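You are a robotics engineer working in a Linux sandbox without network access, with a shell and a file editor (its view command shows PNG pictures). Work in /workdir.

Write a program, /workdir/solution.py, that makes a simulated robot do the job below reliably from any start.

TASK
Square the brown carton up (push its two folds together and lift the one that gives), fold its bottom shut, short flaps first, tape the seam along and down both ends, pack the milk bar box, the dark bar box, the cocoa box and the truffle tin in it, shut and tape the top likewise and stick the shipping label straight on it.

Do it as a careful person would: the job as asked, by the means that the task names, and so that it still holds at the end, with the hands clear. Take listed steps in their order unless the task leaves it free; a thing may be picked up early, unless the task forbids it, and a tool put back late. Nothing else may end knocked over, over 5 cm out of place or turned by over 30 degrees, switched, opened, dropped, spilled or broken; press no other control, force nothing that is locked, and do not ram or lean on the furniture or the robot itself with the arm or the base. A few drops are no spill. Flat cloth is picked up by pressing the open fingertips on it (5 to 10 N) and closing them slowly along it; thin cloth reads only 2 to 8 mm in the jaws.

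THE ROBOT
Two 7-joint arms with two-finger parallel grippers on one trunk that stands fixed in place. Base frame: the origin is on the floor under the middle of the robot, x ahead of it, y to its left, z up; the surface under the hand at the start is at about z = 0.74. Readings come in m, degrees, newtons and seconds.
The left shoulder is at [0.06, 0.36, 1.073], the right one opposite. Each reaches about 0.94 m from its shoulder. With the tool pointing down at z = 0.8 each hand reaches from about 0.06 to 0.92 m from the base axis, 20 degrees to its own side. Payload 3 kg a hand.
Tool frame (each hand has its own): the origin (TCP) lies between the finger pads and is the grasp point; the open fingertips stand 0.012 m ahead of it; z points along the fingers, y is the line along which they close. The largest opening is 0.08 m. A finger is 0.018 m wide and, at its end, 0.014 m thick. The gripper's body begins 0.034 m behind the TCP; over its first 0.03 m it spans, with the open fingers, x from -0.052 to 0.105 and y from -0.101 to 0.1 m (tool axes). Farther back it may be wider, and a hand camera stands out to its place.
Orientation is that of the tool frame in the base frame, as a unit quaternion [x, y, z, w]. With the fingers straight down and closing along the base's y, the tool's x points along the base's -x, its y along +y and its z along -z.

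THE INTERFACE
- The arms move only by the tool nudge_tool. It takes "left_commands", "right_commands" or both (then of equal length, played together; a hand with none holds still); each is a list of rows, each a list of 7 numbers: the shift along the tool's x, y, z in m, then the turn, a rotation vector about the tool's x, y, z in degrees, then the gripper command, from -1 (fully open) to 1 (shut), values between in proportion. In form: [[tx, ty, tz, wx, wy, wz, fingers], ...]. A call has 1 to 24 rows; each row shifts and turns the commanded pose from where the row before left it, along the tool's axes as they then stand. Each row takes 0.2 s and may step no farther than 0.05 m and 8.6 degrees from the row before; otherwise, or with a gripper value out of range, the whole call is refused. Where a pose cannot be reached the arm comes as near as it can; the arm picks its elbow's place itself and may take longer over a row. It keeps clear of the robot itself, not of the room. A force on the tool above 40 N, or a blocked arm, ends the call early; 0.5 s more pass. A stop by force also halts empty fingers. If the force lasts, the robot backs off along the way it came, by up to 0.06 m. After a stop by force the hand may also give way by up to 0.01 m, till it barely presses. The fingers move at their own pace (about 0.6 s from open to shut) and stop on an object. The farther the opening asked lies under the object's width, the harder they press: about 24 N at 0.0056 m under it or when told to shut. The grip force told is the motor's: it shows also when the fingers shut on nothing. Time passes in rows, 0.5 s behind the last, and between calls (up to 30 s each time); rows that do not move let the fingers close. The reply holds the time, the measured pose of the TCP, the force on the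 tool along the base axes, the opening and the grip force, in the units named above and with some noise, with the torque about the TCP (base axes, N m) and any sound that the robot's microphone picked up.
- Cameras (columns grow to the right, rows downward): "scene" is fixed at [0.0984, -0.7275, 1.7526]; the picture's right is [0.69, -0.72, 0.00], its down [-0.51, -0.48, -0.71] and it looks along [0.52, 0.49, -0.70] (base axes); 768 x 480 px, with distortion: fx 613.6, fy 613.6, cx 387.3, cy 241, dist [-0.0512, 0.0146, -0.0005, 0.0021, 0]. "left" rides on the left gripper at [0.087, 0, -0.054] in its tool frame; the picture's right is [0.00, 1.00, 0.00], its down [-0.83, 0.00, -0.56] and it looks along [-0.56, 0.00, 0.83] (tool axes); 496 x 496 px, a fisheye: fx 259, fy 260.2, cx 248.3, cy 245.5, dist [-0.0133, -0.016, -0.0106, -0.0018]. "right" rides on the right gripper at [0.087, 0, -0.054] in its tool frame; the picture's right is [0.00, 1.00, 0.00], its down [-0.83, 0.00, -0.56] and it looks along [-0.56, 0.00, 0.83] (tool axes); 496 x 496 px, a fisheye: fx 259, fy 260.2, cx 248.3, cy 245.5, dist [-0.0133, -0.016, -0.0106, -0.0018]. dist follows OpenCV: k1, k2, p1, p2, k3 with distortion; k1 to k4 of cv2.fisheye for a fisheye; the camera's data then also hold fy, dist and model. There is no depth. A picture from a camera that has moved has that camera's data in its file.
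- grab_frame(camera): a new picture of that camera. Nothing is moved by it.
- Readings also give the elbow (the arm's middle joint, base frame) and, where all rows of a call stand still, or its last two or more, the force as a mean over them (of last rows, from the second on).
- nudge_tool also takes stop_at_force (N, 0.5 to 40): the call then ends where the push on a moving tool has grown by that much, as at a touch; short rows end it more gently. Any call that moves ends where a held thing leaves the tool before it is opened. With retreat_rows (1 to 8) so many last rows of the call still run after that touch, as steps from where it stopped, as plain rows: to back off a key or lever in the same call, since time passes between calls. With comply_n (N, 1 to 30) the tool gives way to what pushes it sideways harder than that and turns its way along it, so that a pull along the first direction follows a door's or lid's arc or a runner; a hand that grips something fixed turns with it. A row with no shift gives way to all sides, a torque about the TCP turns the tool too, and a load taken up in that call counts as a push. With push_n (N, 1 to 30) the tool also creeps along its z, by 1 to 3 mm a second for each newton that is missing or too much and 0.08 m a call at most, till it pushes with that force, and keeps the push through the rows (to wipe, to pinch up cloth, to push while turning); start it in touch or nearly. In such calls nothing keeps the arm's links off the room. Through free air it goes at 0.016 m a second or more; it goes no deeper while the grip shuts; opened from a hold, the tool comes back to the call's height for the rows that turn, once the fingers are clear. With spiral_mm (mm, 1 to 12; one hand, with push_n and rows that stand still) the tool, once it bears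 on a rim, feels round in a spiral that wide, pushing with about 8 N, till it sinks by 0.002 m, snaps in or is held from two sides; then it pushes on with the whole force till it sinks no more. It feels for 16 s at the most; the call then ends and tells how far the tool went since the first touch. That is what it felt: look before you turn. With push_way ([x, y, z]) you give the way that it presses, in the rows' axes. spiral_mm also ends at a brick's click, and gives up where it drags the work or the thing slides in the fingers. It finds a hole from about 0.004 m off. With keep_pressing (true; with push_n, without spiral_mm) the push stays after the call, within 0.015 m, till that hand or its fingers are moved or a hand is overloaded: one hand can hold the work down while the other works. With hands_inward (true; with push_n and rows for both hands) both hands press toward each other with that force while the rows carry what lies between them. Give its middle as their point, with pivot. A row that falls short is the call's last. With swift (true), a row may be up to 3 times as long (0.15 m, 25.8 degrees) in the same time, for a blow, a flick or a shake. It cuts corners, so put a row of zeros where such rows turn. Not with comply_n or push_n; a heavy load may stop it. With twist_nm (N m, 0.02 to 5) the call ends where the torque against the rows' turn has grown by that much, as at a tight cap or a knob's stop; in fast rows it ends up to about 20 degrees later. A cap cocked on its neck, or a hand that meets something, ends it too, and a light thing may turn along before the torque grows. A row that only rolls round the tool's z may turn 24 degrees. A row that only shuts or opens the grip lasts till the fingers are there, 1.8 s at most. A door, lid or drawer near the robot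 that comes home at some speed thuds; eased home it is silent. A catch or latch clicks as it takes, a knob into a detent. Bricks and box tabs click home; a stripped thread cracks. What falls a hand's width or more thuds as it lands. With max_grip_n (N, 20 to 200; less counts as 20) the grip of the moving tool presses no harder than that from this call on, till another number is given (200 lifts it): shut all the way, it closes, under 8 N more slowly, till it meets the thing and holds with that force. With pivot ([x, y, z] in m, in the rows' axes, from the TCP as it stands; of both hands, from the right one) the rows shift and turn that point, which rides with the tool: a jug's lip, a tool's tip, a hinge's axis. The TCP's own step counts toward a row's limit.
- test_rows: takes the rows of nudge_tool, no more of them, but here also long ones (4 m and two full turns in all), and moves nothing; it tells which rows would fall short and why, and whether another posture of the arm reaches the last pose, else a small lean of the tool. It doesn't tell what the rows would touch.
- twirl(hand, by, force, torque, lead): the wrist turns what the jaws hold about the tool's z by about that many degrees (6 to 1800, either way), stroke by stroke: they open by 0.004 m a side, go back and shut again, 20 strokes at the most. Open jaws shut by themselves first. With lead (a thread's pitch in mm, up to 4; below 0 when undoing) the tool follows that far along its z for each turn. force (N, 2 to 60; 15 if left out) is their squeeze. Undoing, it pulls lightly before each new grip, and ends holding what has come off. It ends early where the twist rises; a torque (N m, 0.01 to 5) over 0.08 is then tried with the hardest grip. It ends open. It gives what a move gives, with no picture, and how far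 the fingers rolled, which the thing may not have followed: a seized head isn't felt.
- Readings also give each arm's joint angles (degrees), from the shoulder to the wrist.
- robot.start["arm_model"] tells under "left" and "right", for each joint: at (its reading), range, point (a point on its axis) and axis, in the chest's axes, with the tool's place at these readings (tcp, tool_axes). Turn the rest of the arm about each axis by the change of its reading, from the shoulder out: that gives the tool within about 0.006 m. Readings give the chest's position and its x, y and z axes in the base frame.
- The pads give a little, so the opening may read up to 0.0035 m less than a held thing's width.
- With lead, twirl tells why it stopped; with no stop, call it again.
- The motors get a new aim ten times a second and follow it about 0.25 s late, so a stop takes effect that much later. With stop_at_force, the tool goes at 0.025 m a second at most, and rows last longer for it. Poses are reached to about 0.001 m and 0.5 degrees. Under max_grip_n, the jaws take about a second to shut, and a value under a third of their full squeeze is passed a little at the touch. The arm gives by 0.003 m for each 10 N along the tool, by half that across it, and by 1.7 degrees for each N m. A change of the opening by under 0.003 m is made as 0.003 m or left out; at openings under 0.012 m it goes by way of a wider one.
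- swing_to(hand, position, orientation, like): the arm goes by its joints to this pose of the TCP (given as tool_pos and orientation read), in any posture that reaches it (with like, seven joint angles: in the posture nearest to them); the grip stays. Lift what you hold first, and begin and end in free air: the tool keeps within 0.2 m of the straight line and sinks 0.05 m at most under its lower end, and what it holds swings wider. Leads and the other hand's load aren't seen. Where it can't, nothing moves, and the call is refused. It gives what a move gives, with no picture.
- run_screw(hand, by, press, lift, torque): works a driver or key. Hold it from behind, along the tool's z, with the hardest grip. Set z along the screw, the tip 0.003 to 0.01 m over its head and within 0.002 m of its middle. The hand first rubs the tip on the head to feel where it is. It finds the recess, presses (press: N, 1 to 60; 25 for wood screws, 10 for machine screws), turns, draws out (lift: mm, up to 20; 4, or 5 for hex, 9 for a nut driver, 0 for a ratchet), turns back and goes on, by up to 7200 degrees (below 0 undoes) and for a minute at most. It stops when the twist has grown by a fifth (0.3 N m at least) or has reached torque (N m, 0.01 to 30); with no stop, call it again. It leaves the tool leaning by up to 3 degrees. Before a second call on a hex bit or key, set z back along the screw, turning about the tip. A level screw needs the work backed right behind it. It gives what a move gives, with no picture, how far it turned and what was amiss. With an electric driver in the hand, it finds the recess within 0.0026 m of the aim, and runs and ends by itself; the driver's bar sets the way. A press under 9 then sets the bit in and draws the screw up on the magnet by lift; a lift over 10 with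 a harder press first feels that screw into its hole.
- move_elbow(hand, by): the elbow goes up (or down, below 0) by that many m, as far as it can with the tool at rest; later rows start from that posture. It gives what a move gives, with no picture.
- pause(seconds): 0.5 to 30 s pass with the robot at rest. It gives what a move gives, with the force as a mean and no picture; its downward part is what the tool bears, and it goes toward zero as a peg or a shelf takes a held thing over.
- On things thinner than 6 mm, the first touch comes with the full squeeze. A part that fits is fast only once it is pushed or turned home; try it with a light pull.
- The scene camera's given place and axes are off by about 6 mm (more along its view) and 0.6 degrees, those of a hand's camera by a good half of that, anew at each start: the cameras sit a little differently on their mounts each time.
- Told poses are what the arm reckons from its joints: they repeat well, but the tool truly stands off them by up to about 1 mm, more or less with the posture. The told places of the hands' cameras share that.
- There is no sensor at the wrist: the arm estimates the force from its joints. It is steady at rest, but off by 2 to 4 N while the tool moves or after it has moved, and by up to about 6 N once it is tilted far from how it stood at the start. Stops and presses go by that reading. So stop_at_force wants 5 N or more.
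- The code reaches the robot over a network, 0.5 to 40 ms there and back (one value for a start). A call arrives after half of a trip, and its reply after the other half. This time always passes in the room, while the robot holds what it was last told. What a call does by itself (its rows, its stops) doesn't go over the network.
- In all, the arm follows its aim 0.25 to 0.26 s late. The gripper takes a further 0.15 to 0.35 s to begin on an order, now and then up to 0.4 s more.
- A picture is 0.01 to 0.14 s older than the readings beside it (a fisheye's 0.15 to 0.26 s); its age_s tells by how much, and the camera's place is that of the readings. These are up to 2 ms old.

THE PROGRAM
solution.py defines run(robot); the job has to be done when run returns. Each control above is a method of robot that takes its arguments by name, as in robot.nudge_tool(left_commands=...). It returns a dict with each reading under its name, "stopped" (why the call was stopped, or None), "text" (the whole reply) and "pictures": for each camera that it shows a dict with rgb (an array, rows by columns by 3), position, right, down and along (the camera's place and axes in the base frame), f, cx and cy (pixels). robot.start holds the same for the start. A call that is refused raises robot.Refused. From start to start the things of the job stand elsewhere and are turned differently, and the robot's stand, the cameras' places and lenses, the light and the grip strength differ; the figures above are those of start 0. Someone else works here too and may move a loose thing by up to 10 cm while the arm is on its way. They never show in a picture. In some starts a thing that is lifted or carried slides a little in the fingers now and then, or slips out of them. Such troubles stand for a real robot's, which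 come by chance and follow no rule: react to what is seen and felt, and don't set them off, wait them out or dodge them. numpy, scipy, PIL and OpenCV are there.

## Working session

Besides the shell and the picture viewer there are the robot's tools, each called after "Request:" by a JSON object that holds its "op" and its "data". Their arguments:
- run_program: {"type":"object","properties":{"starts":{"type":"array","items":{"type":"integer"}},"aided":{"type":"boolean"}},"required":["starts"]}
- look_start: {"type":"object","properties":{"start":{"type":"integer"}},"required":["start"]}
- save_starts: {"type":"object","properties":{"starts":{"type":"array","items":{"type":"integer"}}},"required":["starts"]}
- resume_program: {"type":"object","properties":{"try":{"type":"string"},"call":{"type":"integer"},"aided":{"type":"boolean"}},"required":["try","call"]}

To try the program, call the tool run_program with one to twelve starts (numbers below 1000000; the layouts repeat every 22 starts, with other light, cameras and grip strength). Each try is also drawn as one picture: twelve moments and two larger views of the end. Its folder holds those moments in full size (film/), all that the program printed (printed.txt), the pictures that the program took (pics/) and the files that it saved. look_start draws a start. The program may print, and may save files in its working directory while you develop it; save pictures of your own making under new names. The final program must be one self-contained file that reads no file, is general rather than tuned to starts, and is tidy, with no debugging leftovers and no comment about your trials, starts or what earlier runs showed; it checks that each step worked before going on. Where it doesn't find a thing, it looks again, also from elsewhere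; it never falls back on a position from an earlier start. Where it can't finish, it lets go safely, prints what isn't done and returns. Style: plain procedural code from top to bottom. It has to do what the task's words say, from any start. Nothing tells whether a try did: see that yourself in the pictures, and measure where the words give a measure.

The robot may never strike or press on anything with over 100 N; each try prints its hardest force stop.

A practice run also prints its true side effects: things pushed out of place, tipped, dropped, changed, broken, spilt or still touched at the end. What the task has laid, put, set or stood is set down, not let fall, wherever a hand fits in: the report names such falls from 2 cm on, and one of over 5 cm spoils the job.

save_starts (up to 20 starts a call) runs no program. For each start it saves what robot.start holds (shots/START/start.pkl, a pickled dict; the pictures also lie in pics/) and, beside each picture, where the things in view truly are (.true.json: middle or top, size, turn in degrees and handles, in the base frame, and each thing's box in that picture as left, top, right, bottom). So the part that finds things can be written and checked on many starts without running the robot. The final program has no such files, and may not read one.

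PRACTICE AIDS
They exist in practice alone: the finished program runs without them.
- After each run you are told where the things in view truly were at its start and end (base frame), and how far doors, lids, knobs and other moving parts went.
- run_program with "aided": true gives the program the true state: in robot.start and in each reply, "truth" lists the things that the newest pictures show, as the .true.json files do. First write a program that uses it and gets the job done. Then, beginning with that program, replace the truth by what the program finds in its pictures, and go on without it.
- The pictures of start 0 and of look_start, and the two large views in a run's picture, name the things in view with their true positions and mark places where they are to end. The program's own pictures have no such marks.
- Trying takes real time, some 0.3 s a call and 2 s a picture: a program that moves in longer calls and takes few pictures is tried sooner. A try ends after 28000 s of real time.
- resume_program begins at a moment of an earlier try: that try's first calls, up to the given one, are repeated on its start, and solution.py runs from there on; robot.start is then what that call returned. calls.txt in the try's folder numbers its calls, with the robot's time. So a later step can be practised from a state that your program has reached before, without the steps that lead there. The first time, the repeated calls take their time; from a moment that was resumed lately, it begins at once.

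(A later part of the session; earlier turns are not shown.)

View /workdir/pics/m.png

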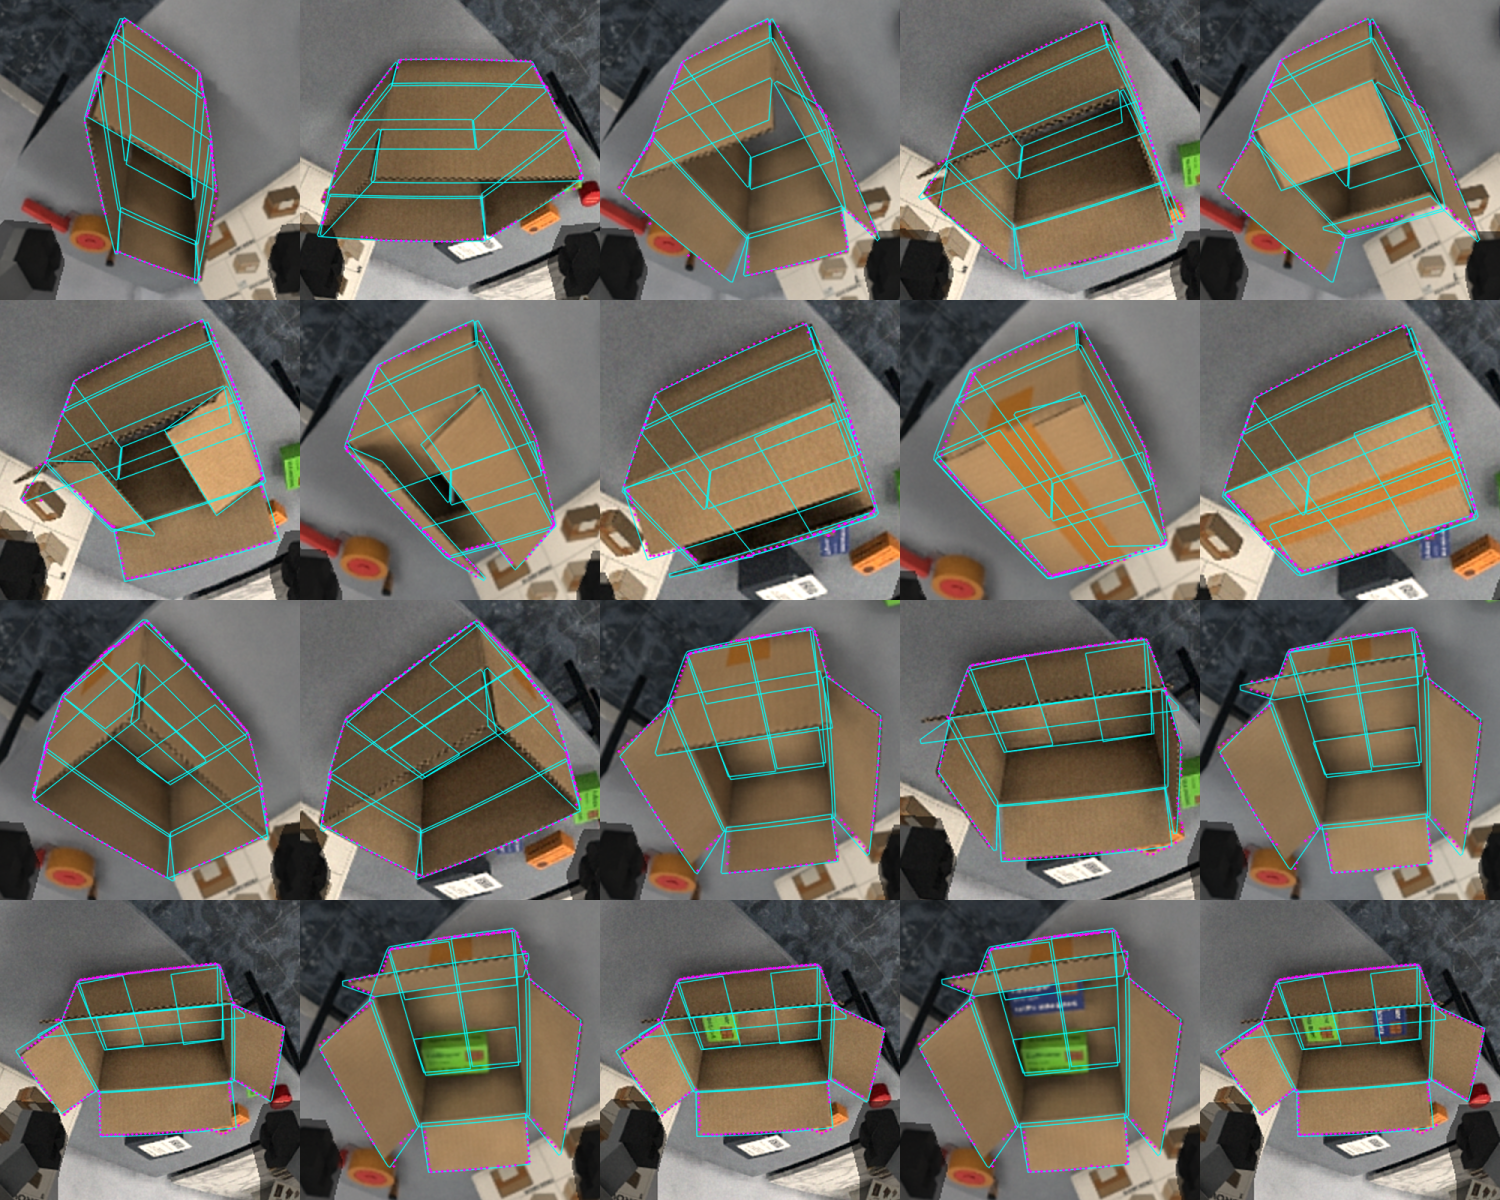

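```bash
cd /workdir; ls; ls src dev runs | head -150; wc -l src/*.py
```

```text
dev
pics
runs
shots
solution.py
src
start0
tools_show.py
dev:
cam.py
e1.py
e10.py
e11.py
e12.py
e13.py
e14.py
e15.py
e16.py
e17.py
e18.py
e19.py
e2.py
e20.py
e21.py
e22.py
e23.py
e24.py
e25.py
e26.py
e27.py
e28.py
e29.py
e3.py
e30.py
e31.py
e32.py
e33.py
e34.py
e35.py
e36.py
e4.py
e5.py
e6.py
e7.py
e8.py
e9.py
k1.py
k2.py
k3.py
k4.py
k5.py
k6.py
k7.py
k8.py
k9.py
kin.py
lay.py
lib.py
lib0.py
lib1.py
lv.py
mont.py
sv.py
vt.py

runs:
002_start0
003_start11
004_start6
005_start11
006_start8
007_start8
008_start8
009_start8
010_start8
011_start8
012_start11
013_start11
014_start11
015_start11
016_start11
017_start11
018_start11
019_start11
020_start11
021_start11
022_start11
023_start11
024_start11
025_start11
026_start11
027_start11
028_start11
029_start11
030_start11
031_start11
032_start11
033_start11
034_start11
035_start11
036_start11
037_start11
038_start11
039_start11
040_start11
041_start11
042_start11
043_start11
044_start11
045_start3
046_start3
047_start3
048_start3
049_start3
050_start3
051_start3
052_start3
053_start3
054_start3
055_start3
056_start3
057_start3
058_start3
059_start3
060_start3
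061_start3
062_start3
063_start3
064_start3
065_start3
066_start14
066_start2
066_start6
066_start8

src:
core.py
devlog.py
devrun.py
dry.py
job.py
mk.py
truthfind.py
vision.py
x1.py
x2.py
  234 src/core.py
   34 src/devlog.py
   23 src/devrun.py
   50 src/dry.py
  804 src/job.py
   14 src/mk.py
   67 src/truthfind.py
  346 src/vision.py
   27 src/x1.py
   33 src/x2.py
 1632 total
```

```bash
cd /workdir; cat src/core.py
```

```text
"""Erect a flat carton, tape its bottom, pack four goods, tape its top and label it."""
import math
import re

import cv2
import numpy as np
from scipy.ndimage import map_coordinates
from scipy.optimize import least_squares
from scipy.spatial.transform import Rotation

X, Y, Z = np.eye(3)
HANDS = ('left', 'right')
TABLE = 0.74
S = {}  # what is known of the robot and of the things on the table


class Trouble(Exception):
    """A step did not go as planned."""


# ---------------------------------------------------------------- poses: (place, axes)

def vec(*a):
    return np.array(a, float)


def unit(v):
    return v / np.linalg.norm(v, axis=-1, keepdims=True)


def sin(deg):
    return math.sin(math.radians(deg))


def cos(deg):
    return math.cos(math.radians(deg))


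def rot(axis, deg):
    K = np.array([[0, -axis[2], axis[1]], [axis[2], 0, -axis[0]], [-axis[1], axis[0], 0]])
    return np.eye(3) + sin(deg) * K + (1 - cos(deg)) * K @ K


def turn_between(A, B):
    """Rotation vector in degrees, in A's axes, that turns A into B."""
    return np.degrees(Rotation.from_matrix(A.T @ B).as_rotvec())


def axes(z, y):
    z = unit(z)
    y = unit(y - z * (y @ z))
    return np.column_stack([np.cross(y, z), y, z])


def on(frame, pose):
    return frame[0] + frame[1] @ pose[0], frame[1] @ pose[1]


def shifted(pose, by):
    return pose[0] + by, pose[1]


def backed(pose, by):
    return shifted(pose, -by * pose[1][:, 2])


def at_height(pose, z):
    return vec(pose[0][0], pose[0][1], z), pose[1]


def upright(place, z=TABLE):
    """The frame of a thing at place = (x, y, yaw)."""
    return vec(place[0], place[1], z), rot(Z, place[2])


def blend(a, b, k):
    turn = Rotation.from_rotvec(np.radians(turn_between(a[1], b[1])) * k).as_matrix()
    return a[0] + (b[0] - a[0]) * k, a[1] @ turn


def span(a, b, step):
    return np.linspace(a, b, math.ceil(abs(b - a) / step) + 1)


# ---------------------------------------------------------------- the arms' kinematics

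def forward(hand, q):
    """The tool's pose, and the joints' points and axes, at the joint angles q."""
    model = S['model'][hand]
    R, t, points, lines = np.eye(3), S['chest'], [], []
    for angle, point, axis in zip(q - model['at'], model['point'], unit(model['axis'])):
        points.append(R @ point + t)
        lines.append(R @ axis)
        turn = rot(axis, angle)
        t, R = t + R @ (point - turn @ point), R @ turn
    return (R @ model['tcp'] + t, R @ model['tool_axes'].T), np.array(points), np.array(lines)


def solve(hand, pose, seed, spare=1.0):
    """Joint angles near the seed that reach the pose with room to spare, or None."""
    low, high = S['model'][hand]['range'].T + spare * np.array([(5, 5, 5, 26, 5, 5, 28), (-5, -5, -5, -6, -5, -5, -22)])
    q = np.clip(seed, low, high)
    for _ in range(40):
        (p, R), points, lines = forward(hand, q)
        miss = np.r_[pose[0] - p, 0.3 * Rotation.from_matrix(pose[1] @ R.T).as_rotvec()]
        if np.linalg.norm(miss) < 5e-4:
            return q
        J = np.vstack([np.cross(lines, p - points).T, 0.3 * lines.T])
        for _ in range(2):
            dq = np.degrees(J.T @ np.linalg.solve(J @ J.T + 2e-4 * np.eye(6), miss))
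            J = J * ~((dq < 0) & (q <= low) | (dq > 0) & (q >= high))
        q = np.clip(q + dq * min(1, 20 / (np.abs(dq).max() + 1e-9)), low, high)
    return None


def natural(hand, pose):
    """A first guess at the joint angles for a hand that points roughly down."""
    mirror = 1 if hand == 'left' else -1
    reach = pose[0] - S['chest'] - S['model'][hand]['point'][0]
    bearing = mirror * math.degrees(math.atan2(reach[1], reach[0]))
    roll = mirror * math.degrees(math.atan2(-pose[1][1, 0], -pose[1][0, 0])) - bearing
    return vec(-bearing, 30, 0, 100, 0, 55, (roll + 225) % 360 - 225)


def posture(hand, pose, spare=1.0):
    return solve(hand, pose, natural(hand, pose), spare)


# ---------------------------------------------------------------- moving

def call(name, **arguments):
    """Use one of the robot's controls and note what it tells."""
    try:
        reply = getattr(S['robot'], name)(**arguments)
    except S['robot'].Refused as refusal:
        raise Trouble('%s was refused: %s' % (name, refusal))
    note(reply)
    return reply


def note(reply):
    S['heard'] += ' '.join(re.findall(r'heard:.*', reply['text']))
    if 'left_tool_pos' in reply:
        S['reply'] = reply
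        for hand in HANDS:
            S['at'][hand] = vec(*reply[hand + '_tool_pos']), Rotation.from_quat(reply[hand + '_orientation']).as_matrix()
    log_reply(reply)  # DEV


def reading(hand, name):
    return np.array(S['reply']['%s_%s' % (hand, name)])


def go(left=None, right=None, step=0.045, turn=8.0, touch=None):
    """Lead the hands through their lists of poses, in step with each other.

    With touch (N) the move ends at such a contact; the result tells whether it ran to its end."""
    ways = {hand: [S['aim'][hand]] + list(way) for hand, way in zip(HANDS, (left, right)) if way}
    stations = []
    for leg in zip(*[zip(way, way[1:]) for way in ways.values()]):
        count = max(max(np.linalg.norm(b[0] - a[0]) / step, np.linalg.norm(turn_between(a[1], b[1])) / turn) for a, b in leg)
        count = max(1, math.ceil(count - 1e-6))
        stations += [{hand: blend(a, b, (i + 1) / count) for hand, (a, b) in zip(ways, leg)} for i in range(count)]
    while stations:
        rows = {}
        for hand in ways:
            poses = [S['aim'][hand]] + [station[hand] for station in stations[:24]]
            jaws = float(np.clip(1 - S['jaws'][hand] / 0.04, -1, 1))
            rows[hand + '_commands'] = [[*map(float, a[1].T @ (b[0] - a[0])), *map(float, turn_between(a[1], b[1])), jaws]
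                                        for a, b in zip(poses, poses[1:])]
        reply = call('nudge_tool', **rows, **({'stop_at_force': touch} if touch else {}))
        short = re.search(r'out of reach.*?row (\d+)', reply['text'])
        if not reply['stopped'] and not short:
            S['aim'].update(stations[:24][-1])
            stations = stations[24:]
            continue
        S['aim'].update({hand: S['at'][hand] for hand in ways})
        if reply['stopped']:
            if touch and not short:
                return False
            raise Trouble('a move was stopped: %s' % reply['stopped'])
        row = int(short.group(1))
        if max(np.linalg.norm(stations[row - 1][hand][0] - S['at'][hand][0]) for hand in ways) > 0.012:
            raise Trouble('a pose is out of reach')
        rest = {hand: [station[hand] for station in stations[row:]] for hand in ways}
        return go(**rest, step=step, turn=turn, touch=touch) if stations[row:] else True
    return True


def go_one(hand, *way, **options):
    return go(**{hand: way}, **options)


def go_both(*pairs, **options):
    return go([pair[0] for pair in pairs], [pair[1] for pair in pairs], **options)


def set_jaws(**openings):
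    """Open or shut the named hands' jaws where they stand."""
    S['jaws'].update(openings)
    go(**{hand: [S['aim'][hand]] * 4 for hand in openings})


def settle(hand):
    """In free air: make up for what the hand stands off the pose that it was led to."""
    pose, S['aim'][hand] = S['aim'][hand], S['at'][hand]
    if np.linalg.norm(pose[0] - S['at'][hand][0]) > 0.001 or np.linalg.norm(turn_between(pose[1], S['at'][hand][1])) > 0.4:
        go_one(hand, pose)


def travel(hand, pose, like=None):
    """Go straight through free air to a pose, turning the way round that the wrist allows."""
    goal = posture(hand, pose, 0.4) if like is None else solve(hand, pose, vec(*like), 0.4)
    if goal is None:
        raise Trouble('the %s arm cannot reach a pose' % hand)
    q, p = reading(hand, 'joint angles'), S['aim'][hand][0]
    shares = np.linspace(0, 1, 2 + int(np.abs(goal - q).max() / 20))[1:-1]
    go_one(hand, *[(p + (pose[0] - p) * k, forward(hand, q + (goal - q) * k)[0][1]) for k in shares], pose)
    if np.abs(goal - reading(hand, 'joint angles')).max() > (25 if like else 50):
        log('swing', hand, pose[0], reading(hand, 'joint angles').astype(int), goal.astype(int))  # DEV
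        reply = call('swing_to', hand=hand, position=pose[0].tolist(), like=goal.tolist(),
                     orientation=Rotation.from_matrix(pose[1]).as_quat().tolist())
        if reply['stopped']:
            S['aim'][hand] = S['at'][hand]
            raise Trouble('a swing was stopped: %s' % reply['stopped'])
    S['aim'][hand] = S['at'][hand]


def camera_pose(target, bearing, tilt, distance):
    """The tool's pose that has its camera look at the target along a bearing, tilted up from straight down."""
    level = rot(Z, bearing)
    along = level @ vec(sin(tilt), 0, -cos(tilt))
    R = axes(along, level @ Y) @ axes(vec(-0.56, 0, 0.83), Y).T
    return target - along * distance - R @ vec(0.087, 0, -0.054), R
```

```bash
cd /workdir; sed -n 1,420p src/job.py
```

```text
# ---------------------------------------------------------------- the carton
# Its frame lies amid the walls: x along the long walls away from the robot, y to the left, z toward
# the flaps that are worked on. A flap's angle is 0 when it goes on straight from its wall, 90 when shut.

FLAT_PLACE = vec(0.655, -0.215, 0)
LYING_PLACE = vec(0.68, -0.22, 30)
STANDING_PLACE = vec(0.67, -0.215, -45)
SHUT_PLACE = vec(0.685, -0.2, -18)
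TURNED_PLACE = vec(0.65, -0.19, -5)
PACK_PLACE = vec(0.64, -0.163, -35)
CLEAR_HEIGHT = 0.1


def centre_height(floored):
    return 0.0522 if floored else 0.126


def box_frame(place=None, raised=0.0):
    box = S['box']
    return upright(box['place'] if place is None else place, TABLE + centre_height(box['floored']) + raised)


def lying_frame(place, a):
    R = rot(Z, place[2]) @ np.column_stack([-Y, Z, -X])
    return vec(place[0], place[1], TABLE) + R @ vec(0.075 * cos(a), 0.0036 + 0.075 * sin(a), 0), R


def hinge(side):
    """The middle of the hinge of the flap on the wall whose outward normal is side."""
    return side * 0.112 + Z * 0.047 if side[0] else side * 0.0767 + Z * 0.051


def watch_pose(hand, target):
    return camera_pose(target, -45 if hand == 'left' else 45, 42, 0.45)


def rise(*hands):
    """Take the hands straight up, above the carton."""
    top = TABLE + S['ceiling'] + 0.03
    go(**{hand: [at_height(S['aim'][hand], max(top, S['aim'][hand][0][2]))] for hand in hands})


def watch(target):
    """Both hands withdraw and look at the target from their own sides."""
    rise(*HANDS)
    S['jaws'].update(left=0.08, right=0.08)
    for hand in sorted(HANDS, key=lambda hand: abs(S['aim'][hand][0][1] - target[1])):
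        travel(hand, watch_pose(hand, target))
    return [picture(hand) for hand in HANDS]


def stand_by(hand):
    """Take a hand out of the other's way."""
    rise(hand)
    travel(hand, (vec(0.5, 0.4 if hand == 'left' else -0.45, 1.08), axes(-Z, Y)))


def look_at_box(**expected):
    S['box'].update(expected)
    S['box'] = find_box(watch(box_frame()[0]), S['box'])


def approach(pair, opening):
    """Both hands go above their poses."""
    top = TABLE + S['ceiling'] + 0.04
    S['jaws'].update(left=opening, right=opening)
    for hand, pose in reversed(list(zip(HANDS, pair))):
        travel(hand, at_height(pose, max(top, pose[0][2])))


# ---------------------------------------------------------------- squaring the carton up

def place_flat():
    """Slide the flat carton, under the right hand's fingertips, to where both hands reach its folds."""
    def press(place, height):
        return on(upright(place), (vec(0, -0.075, 0.012 + height), axes(-Z, Y)))

    for _ in range(5):
        flat = find_flat(watch(vec(0.7, -0.27, TABLE + 0.05)))
        log('flat', flat)  # DEV
        miss = np.abs(flat - FLAT_PLACE)
        if miss[:2].max() < 0.01 and miss[2] < 4:
            return flat
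        travel('right', press(flat, 0.12))
        go_one('right', press(flat, 0.025))
        go_one('right', press(flat, 0.0), touch=6)
        height = S['at']['right'][0][2] - TABLE - 0.012 - 0.003
        go_one('right', press(flat, height), press(FLAT_PLACE, height), step=0.01, turn=2)
    raise Trouble('the flat carton could not be slid into place')


def fold_poses(place, a, rock=0.0, apart=0.0, below=0.012, raised=0.0):
    """Fingers against the two folds of the lying carton, opened to the angle a and rocked on its corner."""
    board = 0.0036
    corner = vec(-0.11, board * max(cos(rock), cos(a - rock) if rock > 17 else 0))
    left = corner + 0.22 * vec(cos(rock), sin(rock))
    right = corner + 0.15 * vec(-cos(a - rock), sin(a - rock))
    out = board * max(sin(a - rock), sin(rock)) + apart + 0.009
    frame = upright(place, TABLE + raised)
    return [on(frame, (vec(0, left[0] + out, left[1] - board + 0.013), axes(-Z, X))),
            on(frame, (vec(0, right[0] - out, max(0.001, right[1] - below) + 0.012), axes(-Z, -X)))]


def open_flat(flat, squeeze):
    """Push the two folds together, lift the one that gives and open the carton past square."""
    def popping(a):
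        left, right = fold_poses(flat, a, apart=-np.interp(a, [8, 26], [squeeze, 0.002]), below=0.007)
        return shifted(left, -0.0007 * Z), right

    def low(apart):
        left, right = fold_poses(flat, 0, apart=apart)
        return shifted(left, -0.0007 * Z), shifted(right, 0.001 * Z)

    above = fold_poses(flat, 0, apart=0.012, raised=0.1)
    approach(above, 0.08)
    go_both(fold_poses(flat, 0, apart=0.012, raised=0.01))
    go_both(low(0.012), low(0), step=0.003)
    go_both(popping(2), step=0.002)
    go_both(*[popping(a) for a in span(2, 26, 1.1)])
    S['ceiling'] = 0.27
    go_both(*[fold_poses(flat, a, max(0, a - 47), -0.001) for a in span(26, 96, 3)])
    go_both(*[fold_poses(flat + (LYING_PLACE - flat) * k, 96, 49, -0.001, raised=0.003) for k in span(0, 1, 0.1)])
    go_both(*[fold_poses(LYING_PLACE, a, max(0, a - 49), -0.001) for a in span(96, 45, 3)])
    go_both(fold_poses(LYING_PLACE, 40, apart=0.015))
    S['ceiling'] = 0.14


def flap_pinch(side, a, along, lean=0, bend=0):
    """Jaws on the rim of the left (side 1) or right (-1) long flap, bent outward by bend."""
    B = rot(X, -side * bend)
    root = vec(side * 0.075 * cos(a) + along, side * 0.075 * sin(a), 0.051)
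    return root + B @ vec(0, side * 0.0018, 0.063), B @ rot(Y, lean) @ axes(-Z, Y)


def check_pinch(*hands):
    for hand in hands:
        if not 0.0012 < reading(hand, 'finger_gap') < 0.007:
            raise Trouble('the %s jaws missed the flap' % hand)


def stand_up(place, a):
    """Take the lying carton by its upper bottom flap and stand it on its top flaps."""
    start, end = lying_frame(place, a), upright(STANDING_PLACE, TABLE + 0.126)
    pinch = flap_pinch(1, a, -0.075 * cos(a))
    entry = on(start, (pinch[0], rot(X, -12) @ pinch[1]))
    stand_by('left')
    S['jaws']['right'] = 0.05
    travel('right', shifted(backed(entry, 0.07), 0.2 * Z), like=(-37, 27, 18, 151, 129, 82, -93))
    go_one('right', backed(entry, 0.06), entry, step=0.02)
    set_jaws(right=0)
    check_pinch('right')
    S['ceiling'] = 0.26
    way = []
    for k in span(0, 1, 0.067)[1:]:
        R = rot(Z, (STANDING_PLACE[2] + 90 - place[2]) * k) @ rot(start[1][:, 0], -90 * k) @ start[1]
        height = 0.127 * sin(90 * k) + (0.075 * sin(a) + 0.004) * cos(90 * k) + 0.012
        way.append(on(at_height((start[0] + (end[0] - start[0]) * k, R), TABLE + height), pinch))
    go_one('right', *way)
    check_pinch('right')
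    go_one('right', on(end, pinch), step=0.003)
    set_jaws(right=0.03)
    S['box'] = {'place': STANDING_PLACE, 'a': a + 9, 'floored': False, 'flaps': vec(0, 0, 0, 0)}


def long_pinches(frame, a, bends=(0, 0)):
    return [on(frame, flap_pinch(side, a, -side * 0.075, -side * 22, bend)) for side, bend in zip((1, -1), bends)]


def pinch_long_flaps():
    pair = long_pinches(box_frame(), S['box']['a'], -S['box']['flaps'][2:])
    approach([backed(pose, 0.05) for pose in pair], 0.04)
    go_both([backed(pose, 0.05) for pose in pair])
    go_both(pair, step=0.02)
    set_jaws(left=0, right=0)
    check_pinch(*HANDS)


def slide_by_flaps(place, a, bends=(0, 0), raised=0.0):
    start = S['box']['place']
    go_both(*[long_pinches(box_frame(start + (place - start) * k, raised), a, bends) for k in span(0, 1, 0.1)],
            long_pinches(box_frame(place), a, bends))
    S['box']['place'] = place


def splay_long_flaps(bends):
    """Bend the pinched flaps outward, so that they stay out of the way, and let go of them."""
    frame, a = box_frame(), S['box']['a']
    start, rest = -S['box']['flaps'][2:], 0.556 * (bends - 10)
    go_both(*[long_pinches(frame, a, start + (bends - start) * k) for k in span(0, 1, 0.08)])
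    go_both(*[long_pinches(frame, a, bends + (rest - bends) * k) for k in span(0, 1, 0.2)])
    S['box']['flaps'][2:] = -rest
    release_flaps()


def release_flaps():
    set_jaws(left=0.04, right=0.04)
    go_both([backed(S['aim'][hand], 0.05) for hand in HANDS])


def set_square():
    """Fold the walls past square, so that they spring back to it, and bring the carton to where it is shut."""
    pinch_long_flaps()
    frame = box_frame(raised=0.004)
    go_both(*[long_pinches(frame, a) for a in span(S['box']['a'], 135, 3)])
    call('pause', seconds=5)
    go_both(*[long_pinches(frame, a) for a in span(135, 89, 4)])
    S['box']['a'] = 89
    slide_by_flaps(SHUT_PLACE, 89, raised=0.004)
    check_pinch(*HANDS)
    splay_long_flaps(vec(62, 62))


# ---------------------------------------------------------------- folding the flaps

def flap_push(side, angle, lean, radius, out=0.0, face=1):
    """Fingers, leaning outward, against a flap's outer (1) or inner (-1) face, or its rim where that comes first."""
    along, normal = cos(angle) * Z - sin(angle) * side, face * (cos(angle) * side + sin(angle) * Z)
    z, x = -cos(lean) * Z - sin(lean) * side, cos(lean) * side - sin(lean) * Z
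    if face * (angle + lean) < 0:
        tip = hinge(side) + 0.075 * along + 0.0018 * normal + face * 0.009 * x + (0.075 - radius) * z
    else:
        tip = hinge(side) + radius * along + normal * (0.0018 + 0.009 * abs(x @ normal))
    return on(box_frame(), (tip - 0.012 * z + face * out * side, axes(z, np.cross(z, x))))


def fold_short_flaps():
    """Both hands crease the short flaps well past shut, so that they stay low."""
    def pair(angle, out=0.0):
        radius = np.interp(angle, [30, 130], [0.06, 0.044])
        return [flap_push(-X, angle, np.interp(angle, [-20, 20], [10, 22]), radius, out), flap_push(X, angle, 0, radius, out)]

    start = min(S['box']['flaps'][:2].min(), -5)
    approach(pair(start, 0.012), 0.05)
    go_both(pair(start, 0.012), step=0.02)
    go_both(*[pair(angle) for angle in span(start, 135, 5)])
    go_both(*[pair(angle) for angle in span(135, 55, 10)])
    look_at_box(flaps=np.r_[65, 65, S['box']['flaps'][2:]])


def fold_long_flaps():
    """The right hand holds the short flaps down while the left folds its long flap; then the right folds its own."""
    def push(side, angle, out=0.0):
        pose = flap_push(side, angle, np.interp(angle, [-10, 70], [10, 30]), np.interp(angle, [45, 120], [0.058, 0.03]), out)
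        return shifted(pose, -0.025 * box_frame()[1][:, 0])

    def hold(height):
        return on(box_frame(), (vec(0, -0.05, height + 0.012), axes(-Z, -X)))

    left, right = np.minimum(S['box']['flaps'][2:], -10)
    approach([push(Y, left, 0.015), hold(0.14)], 0.06)
    S['jaws']['right'] = 0.08
    go_both([push(Y, left, 0.015), hold(0.09)], step=0.02)
    go_one('right', hold(0.044), step=0.01)
    go_one('left', *[push(Y, angle) for angle in span(left, 90, 5)], shifted(push(Y, 90), -0.002 * Z))
    above = at_height(push(-Y, right, 0.025), hold(0.14)[0][2])
    go_one('right', hold(0.14), above, push(-Y, right, 0.025), step=0.03)
    go_one('right', *[push(-Y, angle) for angle in span(right, 90, 5)])
    call('pause', seconds=2)
    go_both(*[(push(Y, angle), push(-Y, angle)) for angle in span(90, 30, 10)], (push(Y, 30, 0.04), push(-Y, 30, 0.04)))
    look_at_box(flaps=vec(75, 75, 48, 48))


# ---------------------------------------------------------------- taping
# The gun's frame: x toward its nose, y toward the roll's side, z along the roller's axle.

GUN_GRASP = vec(-0.037, -0.016, 0.002), axes(vec(sin(16), 0, -cos(16)), Y)
GUN_POSTURE = (-10, 32, 9, 93, 85, 61, 46)
CORNER = 0.012 * math.pi / 2
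SEAM = 0.2272
END_STRETCHES = np.array([(0.006, 0.015), (0.026, 0.036), (0.044, 0.049)])


def gun_grasp(place):
    return on(upright(place, TABLE + 0.029), GUN_GRASP)


def take_gun():
    S['jaws']['right'] = 0.06
    for _ in range(4):
        grasp = gun_grasp(S['gun'])
        travel('right', at_height(backed(grasp, 0.12), max(S['aim']['right'][0][2], TABLE + 0.15)))
        go_one('right', backed(grasp, 0.12), backed(grasp, 0.05))
        seen = find_gun([picture('right')], S['gun'])
        moved, S['gun'] = np.abs(seen - S['gun']), seen
        if moved[:2].max() < 0.008 and moved[2] < 4:
            grasp = gun_grasp(seen)
            if go_one('right', backed(grasp, 0.04), grasp, touch=10):
                set_jaws(right=0)
                log('gun grip', dev('right'))  # DEV
                if 0.017 < reading('right', 'finger_gap') < 0.026:
                    go_one('right', shifted(grasp, 0.03 * Z), step=0.01)
                    go_one('right', shifted(grasp, 0.15 * Z), step=0.02)
                    return
                set_jaws(right=0.06)
        go_one('right', backed(S['aim']['right'], 0.06))
    raise Trouble('the tape gun could not be taken')


def lay_gun(place):
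    grasp = gun_grasp(place)
    travel('right', shifted(grasp, 0.25 * Z))
    go_one('right', shifted(grasp, 0.025 * Z), step=0.03)
    go_one('right', shifted(grasp, -0.001 * Z), step=0.004)
    set_jaws(right=0.06)
    go_one('right', backed(grasp, 0.1))
    S['gun'] = place


def roller_pose(run, slope, press):
    """The hand's pose with the roller pressed on the seam, run from the far top edge, the nose down by slope."""
    radius = 0.012 - press
    far, near = np.clip(run / CORNER, 0, 1) * 90, np.clip((run - CORNER - SEAM) / CORNER, 0, 1) * 90
    along = np.clip(run - CORNER, 0, SEAM)
    down = max(-run, run - 2 * CORNER - SEAM, 0)
    roller = vec(SEAM / 2 - along + radius * cos(far + near), 0, 0.0528 - down + radius * sin(far + near))
    R = rot(Y, slope) @ rot(X, 90)
    return on(on(box_frame(), (roller - R @ vec(0.1415, -0.0505, 0), R)), GUN_GRASP)


def roll_on(start, end, slope, press, most, more):
    """Roll over a stretch, and again with more press until the tape is heard to run; returns that press."""
    go_one('right', roller_pose(start, slope, press), roller_pose(end, slope, press), step=0.004)
    while 'rip' not in S['heard']:
        press += more
        if press > most:
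            raise Trouble('the tape does not stick')
        go_one('right', roller_pose(start, slope, press), roller_pose(end, slope, press), step=0.003)
    S.setdefault('rolls', []).append('%.0f%s' % (press * 1000, '*' * (S['heard'].count('rip') - 1) + 'S' * ('snap' in S['heard'])))  # DEV
    S['heard'] = ''
    return press


def tape_seam():
    """The left hand holds the flaps shut while the right runs the gun up the far wall, along the seam and down."""
    frame = box_frame()

    def end_hold(height):
        return on(frame, (vec(-0.08, 0, height) + rot(Y, -25) @ vec(0, 0, 0.0158), rot(Y, -25) @ axes(-Z, Y)))

    def side_hold(height, out=0.05):
        R = rot(X, -35) @ axes(-Z, X)
        return on(frame, (vec(-0.03, out, height + 0.005) - 0.012 * R[:, 2], R))

    take_gun()
    ready = roller_pose(-0.049, 78, -0.025)
    aside = shifted(ready, frame[1] @ vec(-0.03, -0.2, 0.04))
    go_one('right', at_height(S['aim']['right'], TABLE + 0.27))
    travel('right', aside, like=GUN_POSTURE)
    S['jaws']['left'] = 0.06
    travel('left', end_hold(0.15))
    go_one('left', end_hold(0.11))
    go_one('left', end_hold(0.052), step=0.008)
    S['jaws']['left'] = 0.03
    go_one('left', end_hold(0.052), end_hold(0.047), step=0.001)
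    log('hold', dev('left'))  # DEV
    go_one('right', shifted(ready, frame[1] @ vec(0, -0.1, 0)), ready, step=0.03)
    settle('right')
    S['heard'] = ''
    picture('right'); log('gun off', (TRUTH['red tape gun']['centre'] - on(S['at']['right'], (-GUN_GRASP[1].T @ GUN_GRASP[0], np.eye(3)))[0]) * 1e3); recorded(lambda v: 0)(picture('right'))  # DEV
    press = 0.006
    for start, end in reversed(END_STRETCHES):
        press = roll_on(-end, -start, 78, press, 0.03, 0.003)
    go_one('right', *[roller_pose(run, 78, -0.001) for run in span(-0.004, CORNER + 0.002, 0.003)], step=0.004)
    press = 0.001
    marks = CORNER + np.linspace(0, SEAM, 13)
    for i, (start, end) in enumerate(zip(marks, marks[1:])):
        press = roll_on(start + 0.005, end - 0.005, 70, press, 0.012, 0.0015)
        if i == 3:
            go_one('left', end_hold(0.075), step=0.01)
            S['jaws']['left'] = 0.06
            go_one('left', shifted(end_hold(0.08), 0.1 * frame[1][:, 1]), side_hold(0.08, 0.09), side_hold(0.06))
            go_one('left', side_hold(0.043), step=0.004)
            log('side hold', dev('left'))  # DEV
    edge = CORNER + SEAM
    go_one('right', *[roller_pose(edge - 0.004, slope, -0.002) for slope in span(70, 6, 4)])
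    go_one('right', *[roller_pose(run, 6, -0.002) for run in span(edge, edge + CORNER + 0.003, 0.003)])
    press = 0.002
    for start, end in edge + CORNER + END_STRETCHES:
        press = roll_on(start, end, 6, press, 0.02, 0.002)
    picture('left'); picture('right')  # DEV
    S['heard'] = ''
    for slope in span(30, 58, 4):
        go_one('right', roller_pose(end, slope, 0.003), turn=4)
        if 'snap' in S['heard']:
            break
    log('cut', slope, S['heard'], ' '.join(S.pop('rolls')))  # DEV
    away = roller_pose(end, slope, -0.02)
    go_one('right', away, shifted(away, 0.08 * Z), step=0.02)
    go_one('left', side_hold(0.07), step=0.01)
    rise('left')
    travel('left', watch_pose('left', frame[0]))
    go_one('right', shifted(roller_pose(edge, 70, -0.06), frame[1] @ vec(0.05, -0.2, 0)))
    lay_gun(S['gun_home'] if S['box']['floored'] else S['gun'])
    look_at_box(flaps=vec(90, 90, 90, 90))


# ---------------------------------------------------------------- turning the carton over

def turn_over():
    """Clamp the long walls between both hands' fingertips and roll the carton onto its taped bottom."""
    start = S['box']['place']

    def clamp(angle, press=0.004, lift=0.02, tilt=None):
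        place = start + (TURNED_PLACE - start) * angle / 180
        height = 0.1136 * sin(angle) + max(0.126 * cos(angle), -0.053 * cos(angle)) + lift
        frame = on(upright(place, TABLE + height), (np.zeros(3), rot(Y, angle)))
        tilt = np.interp(angle, [20, 160], [10, -10]) if tilt is None else tilt
        pair = []
        for side in (1, -1):
            z, x = -side * cos(tilt) * Y - sin(tilt) * Z, side * sin(tilt) * Y - cos(tilt) * Z
            edge = 0.009 * np.sign(tilt)
            tip = vec(0, side * (0.0785 - press), edge - 0.008) + edge * x
            pair.append(on(frame, (tip - 0.012 * z, axes(z, np.cross(z, x)))))
        return pair

    wide = clamp(0, -0.03, 0)
    S['jaws'].update(left=0.08, right=0.08)
    for hand, pose, like in zip(HANDS, wide, ((18, 60, 13, 66, 61, 68, -119), (-9, 22, 2, 128, 89, 61, -147))):
```

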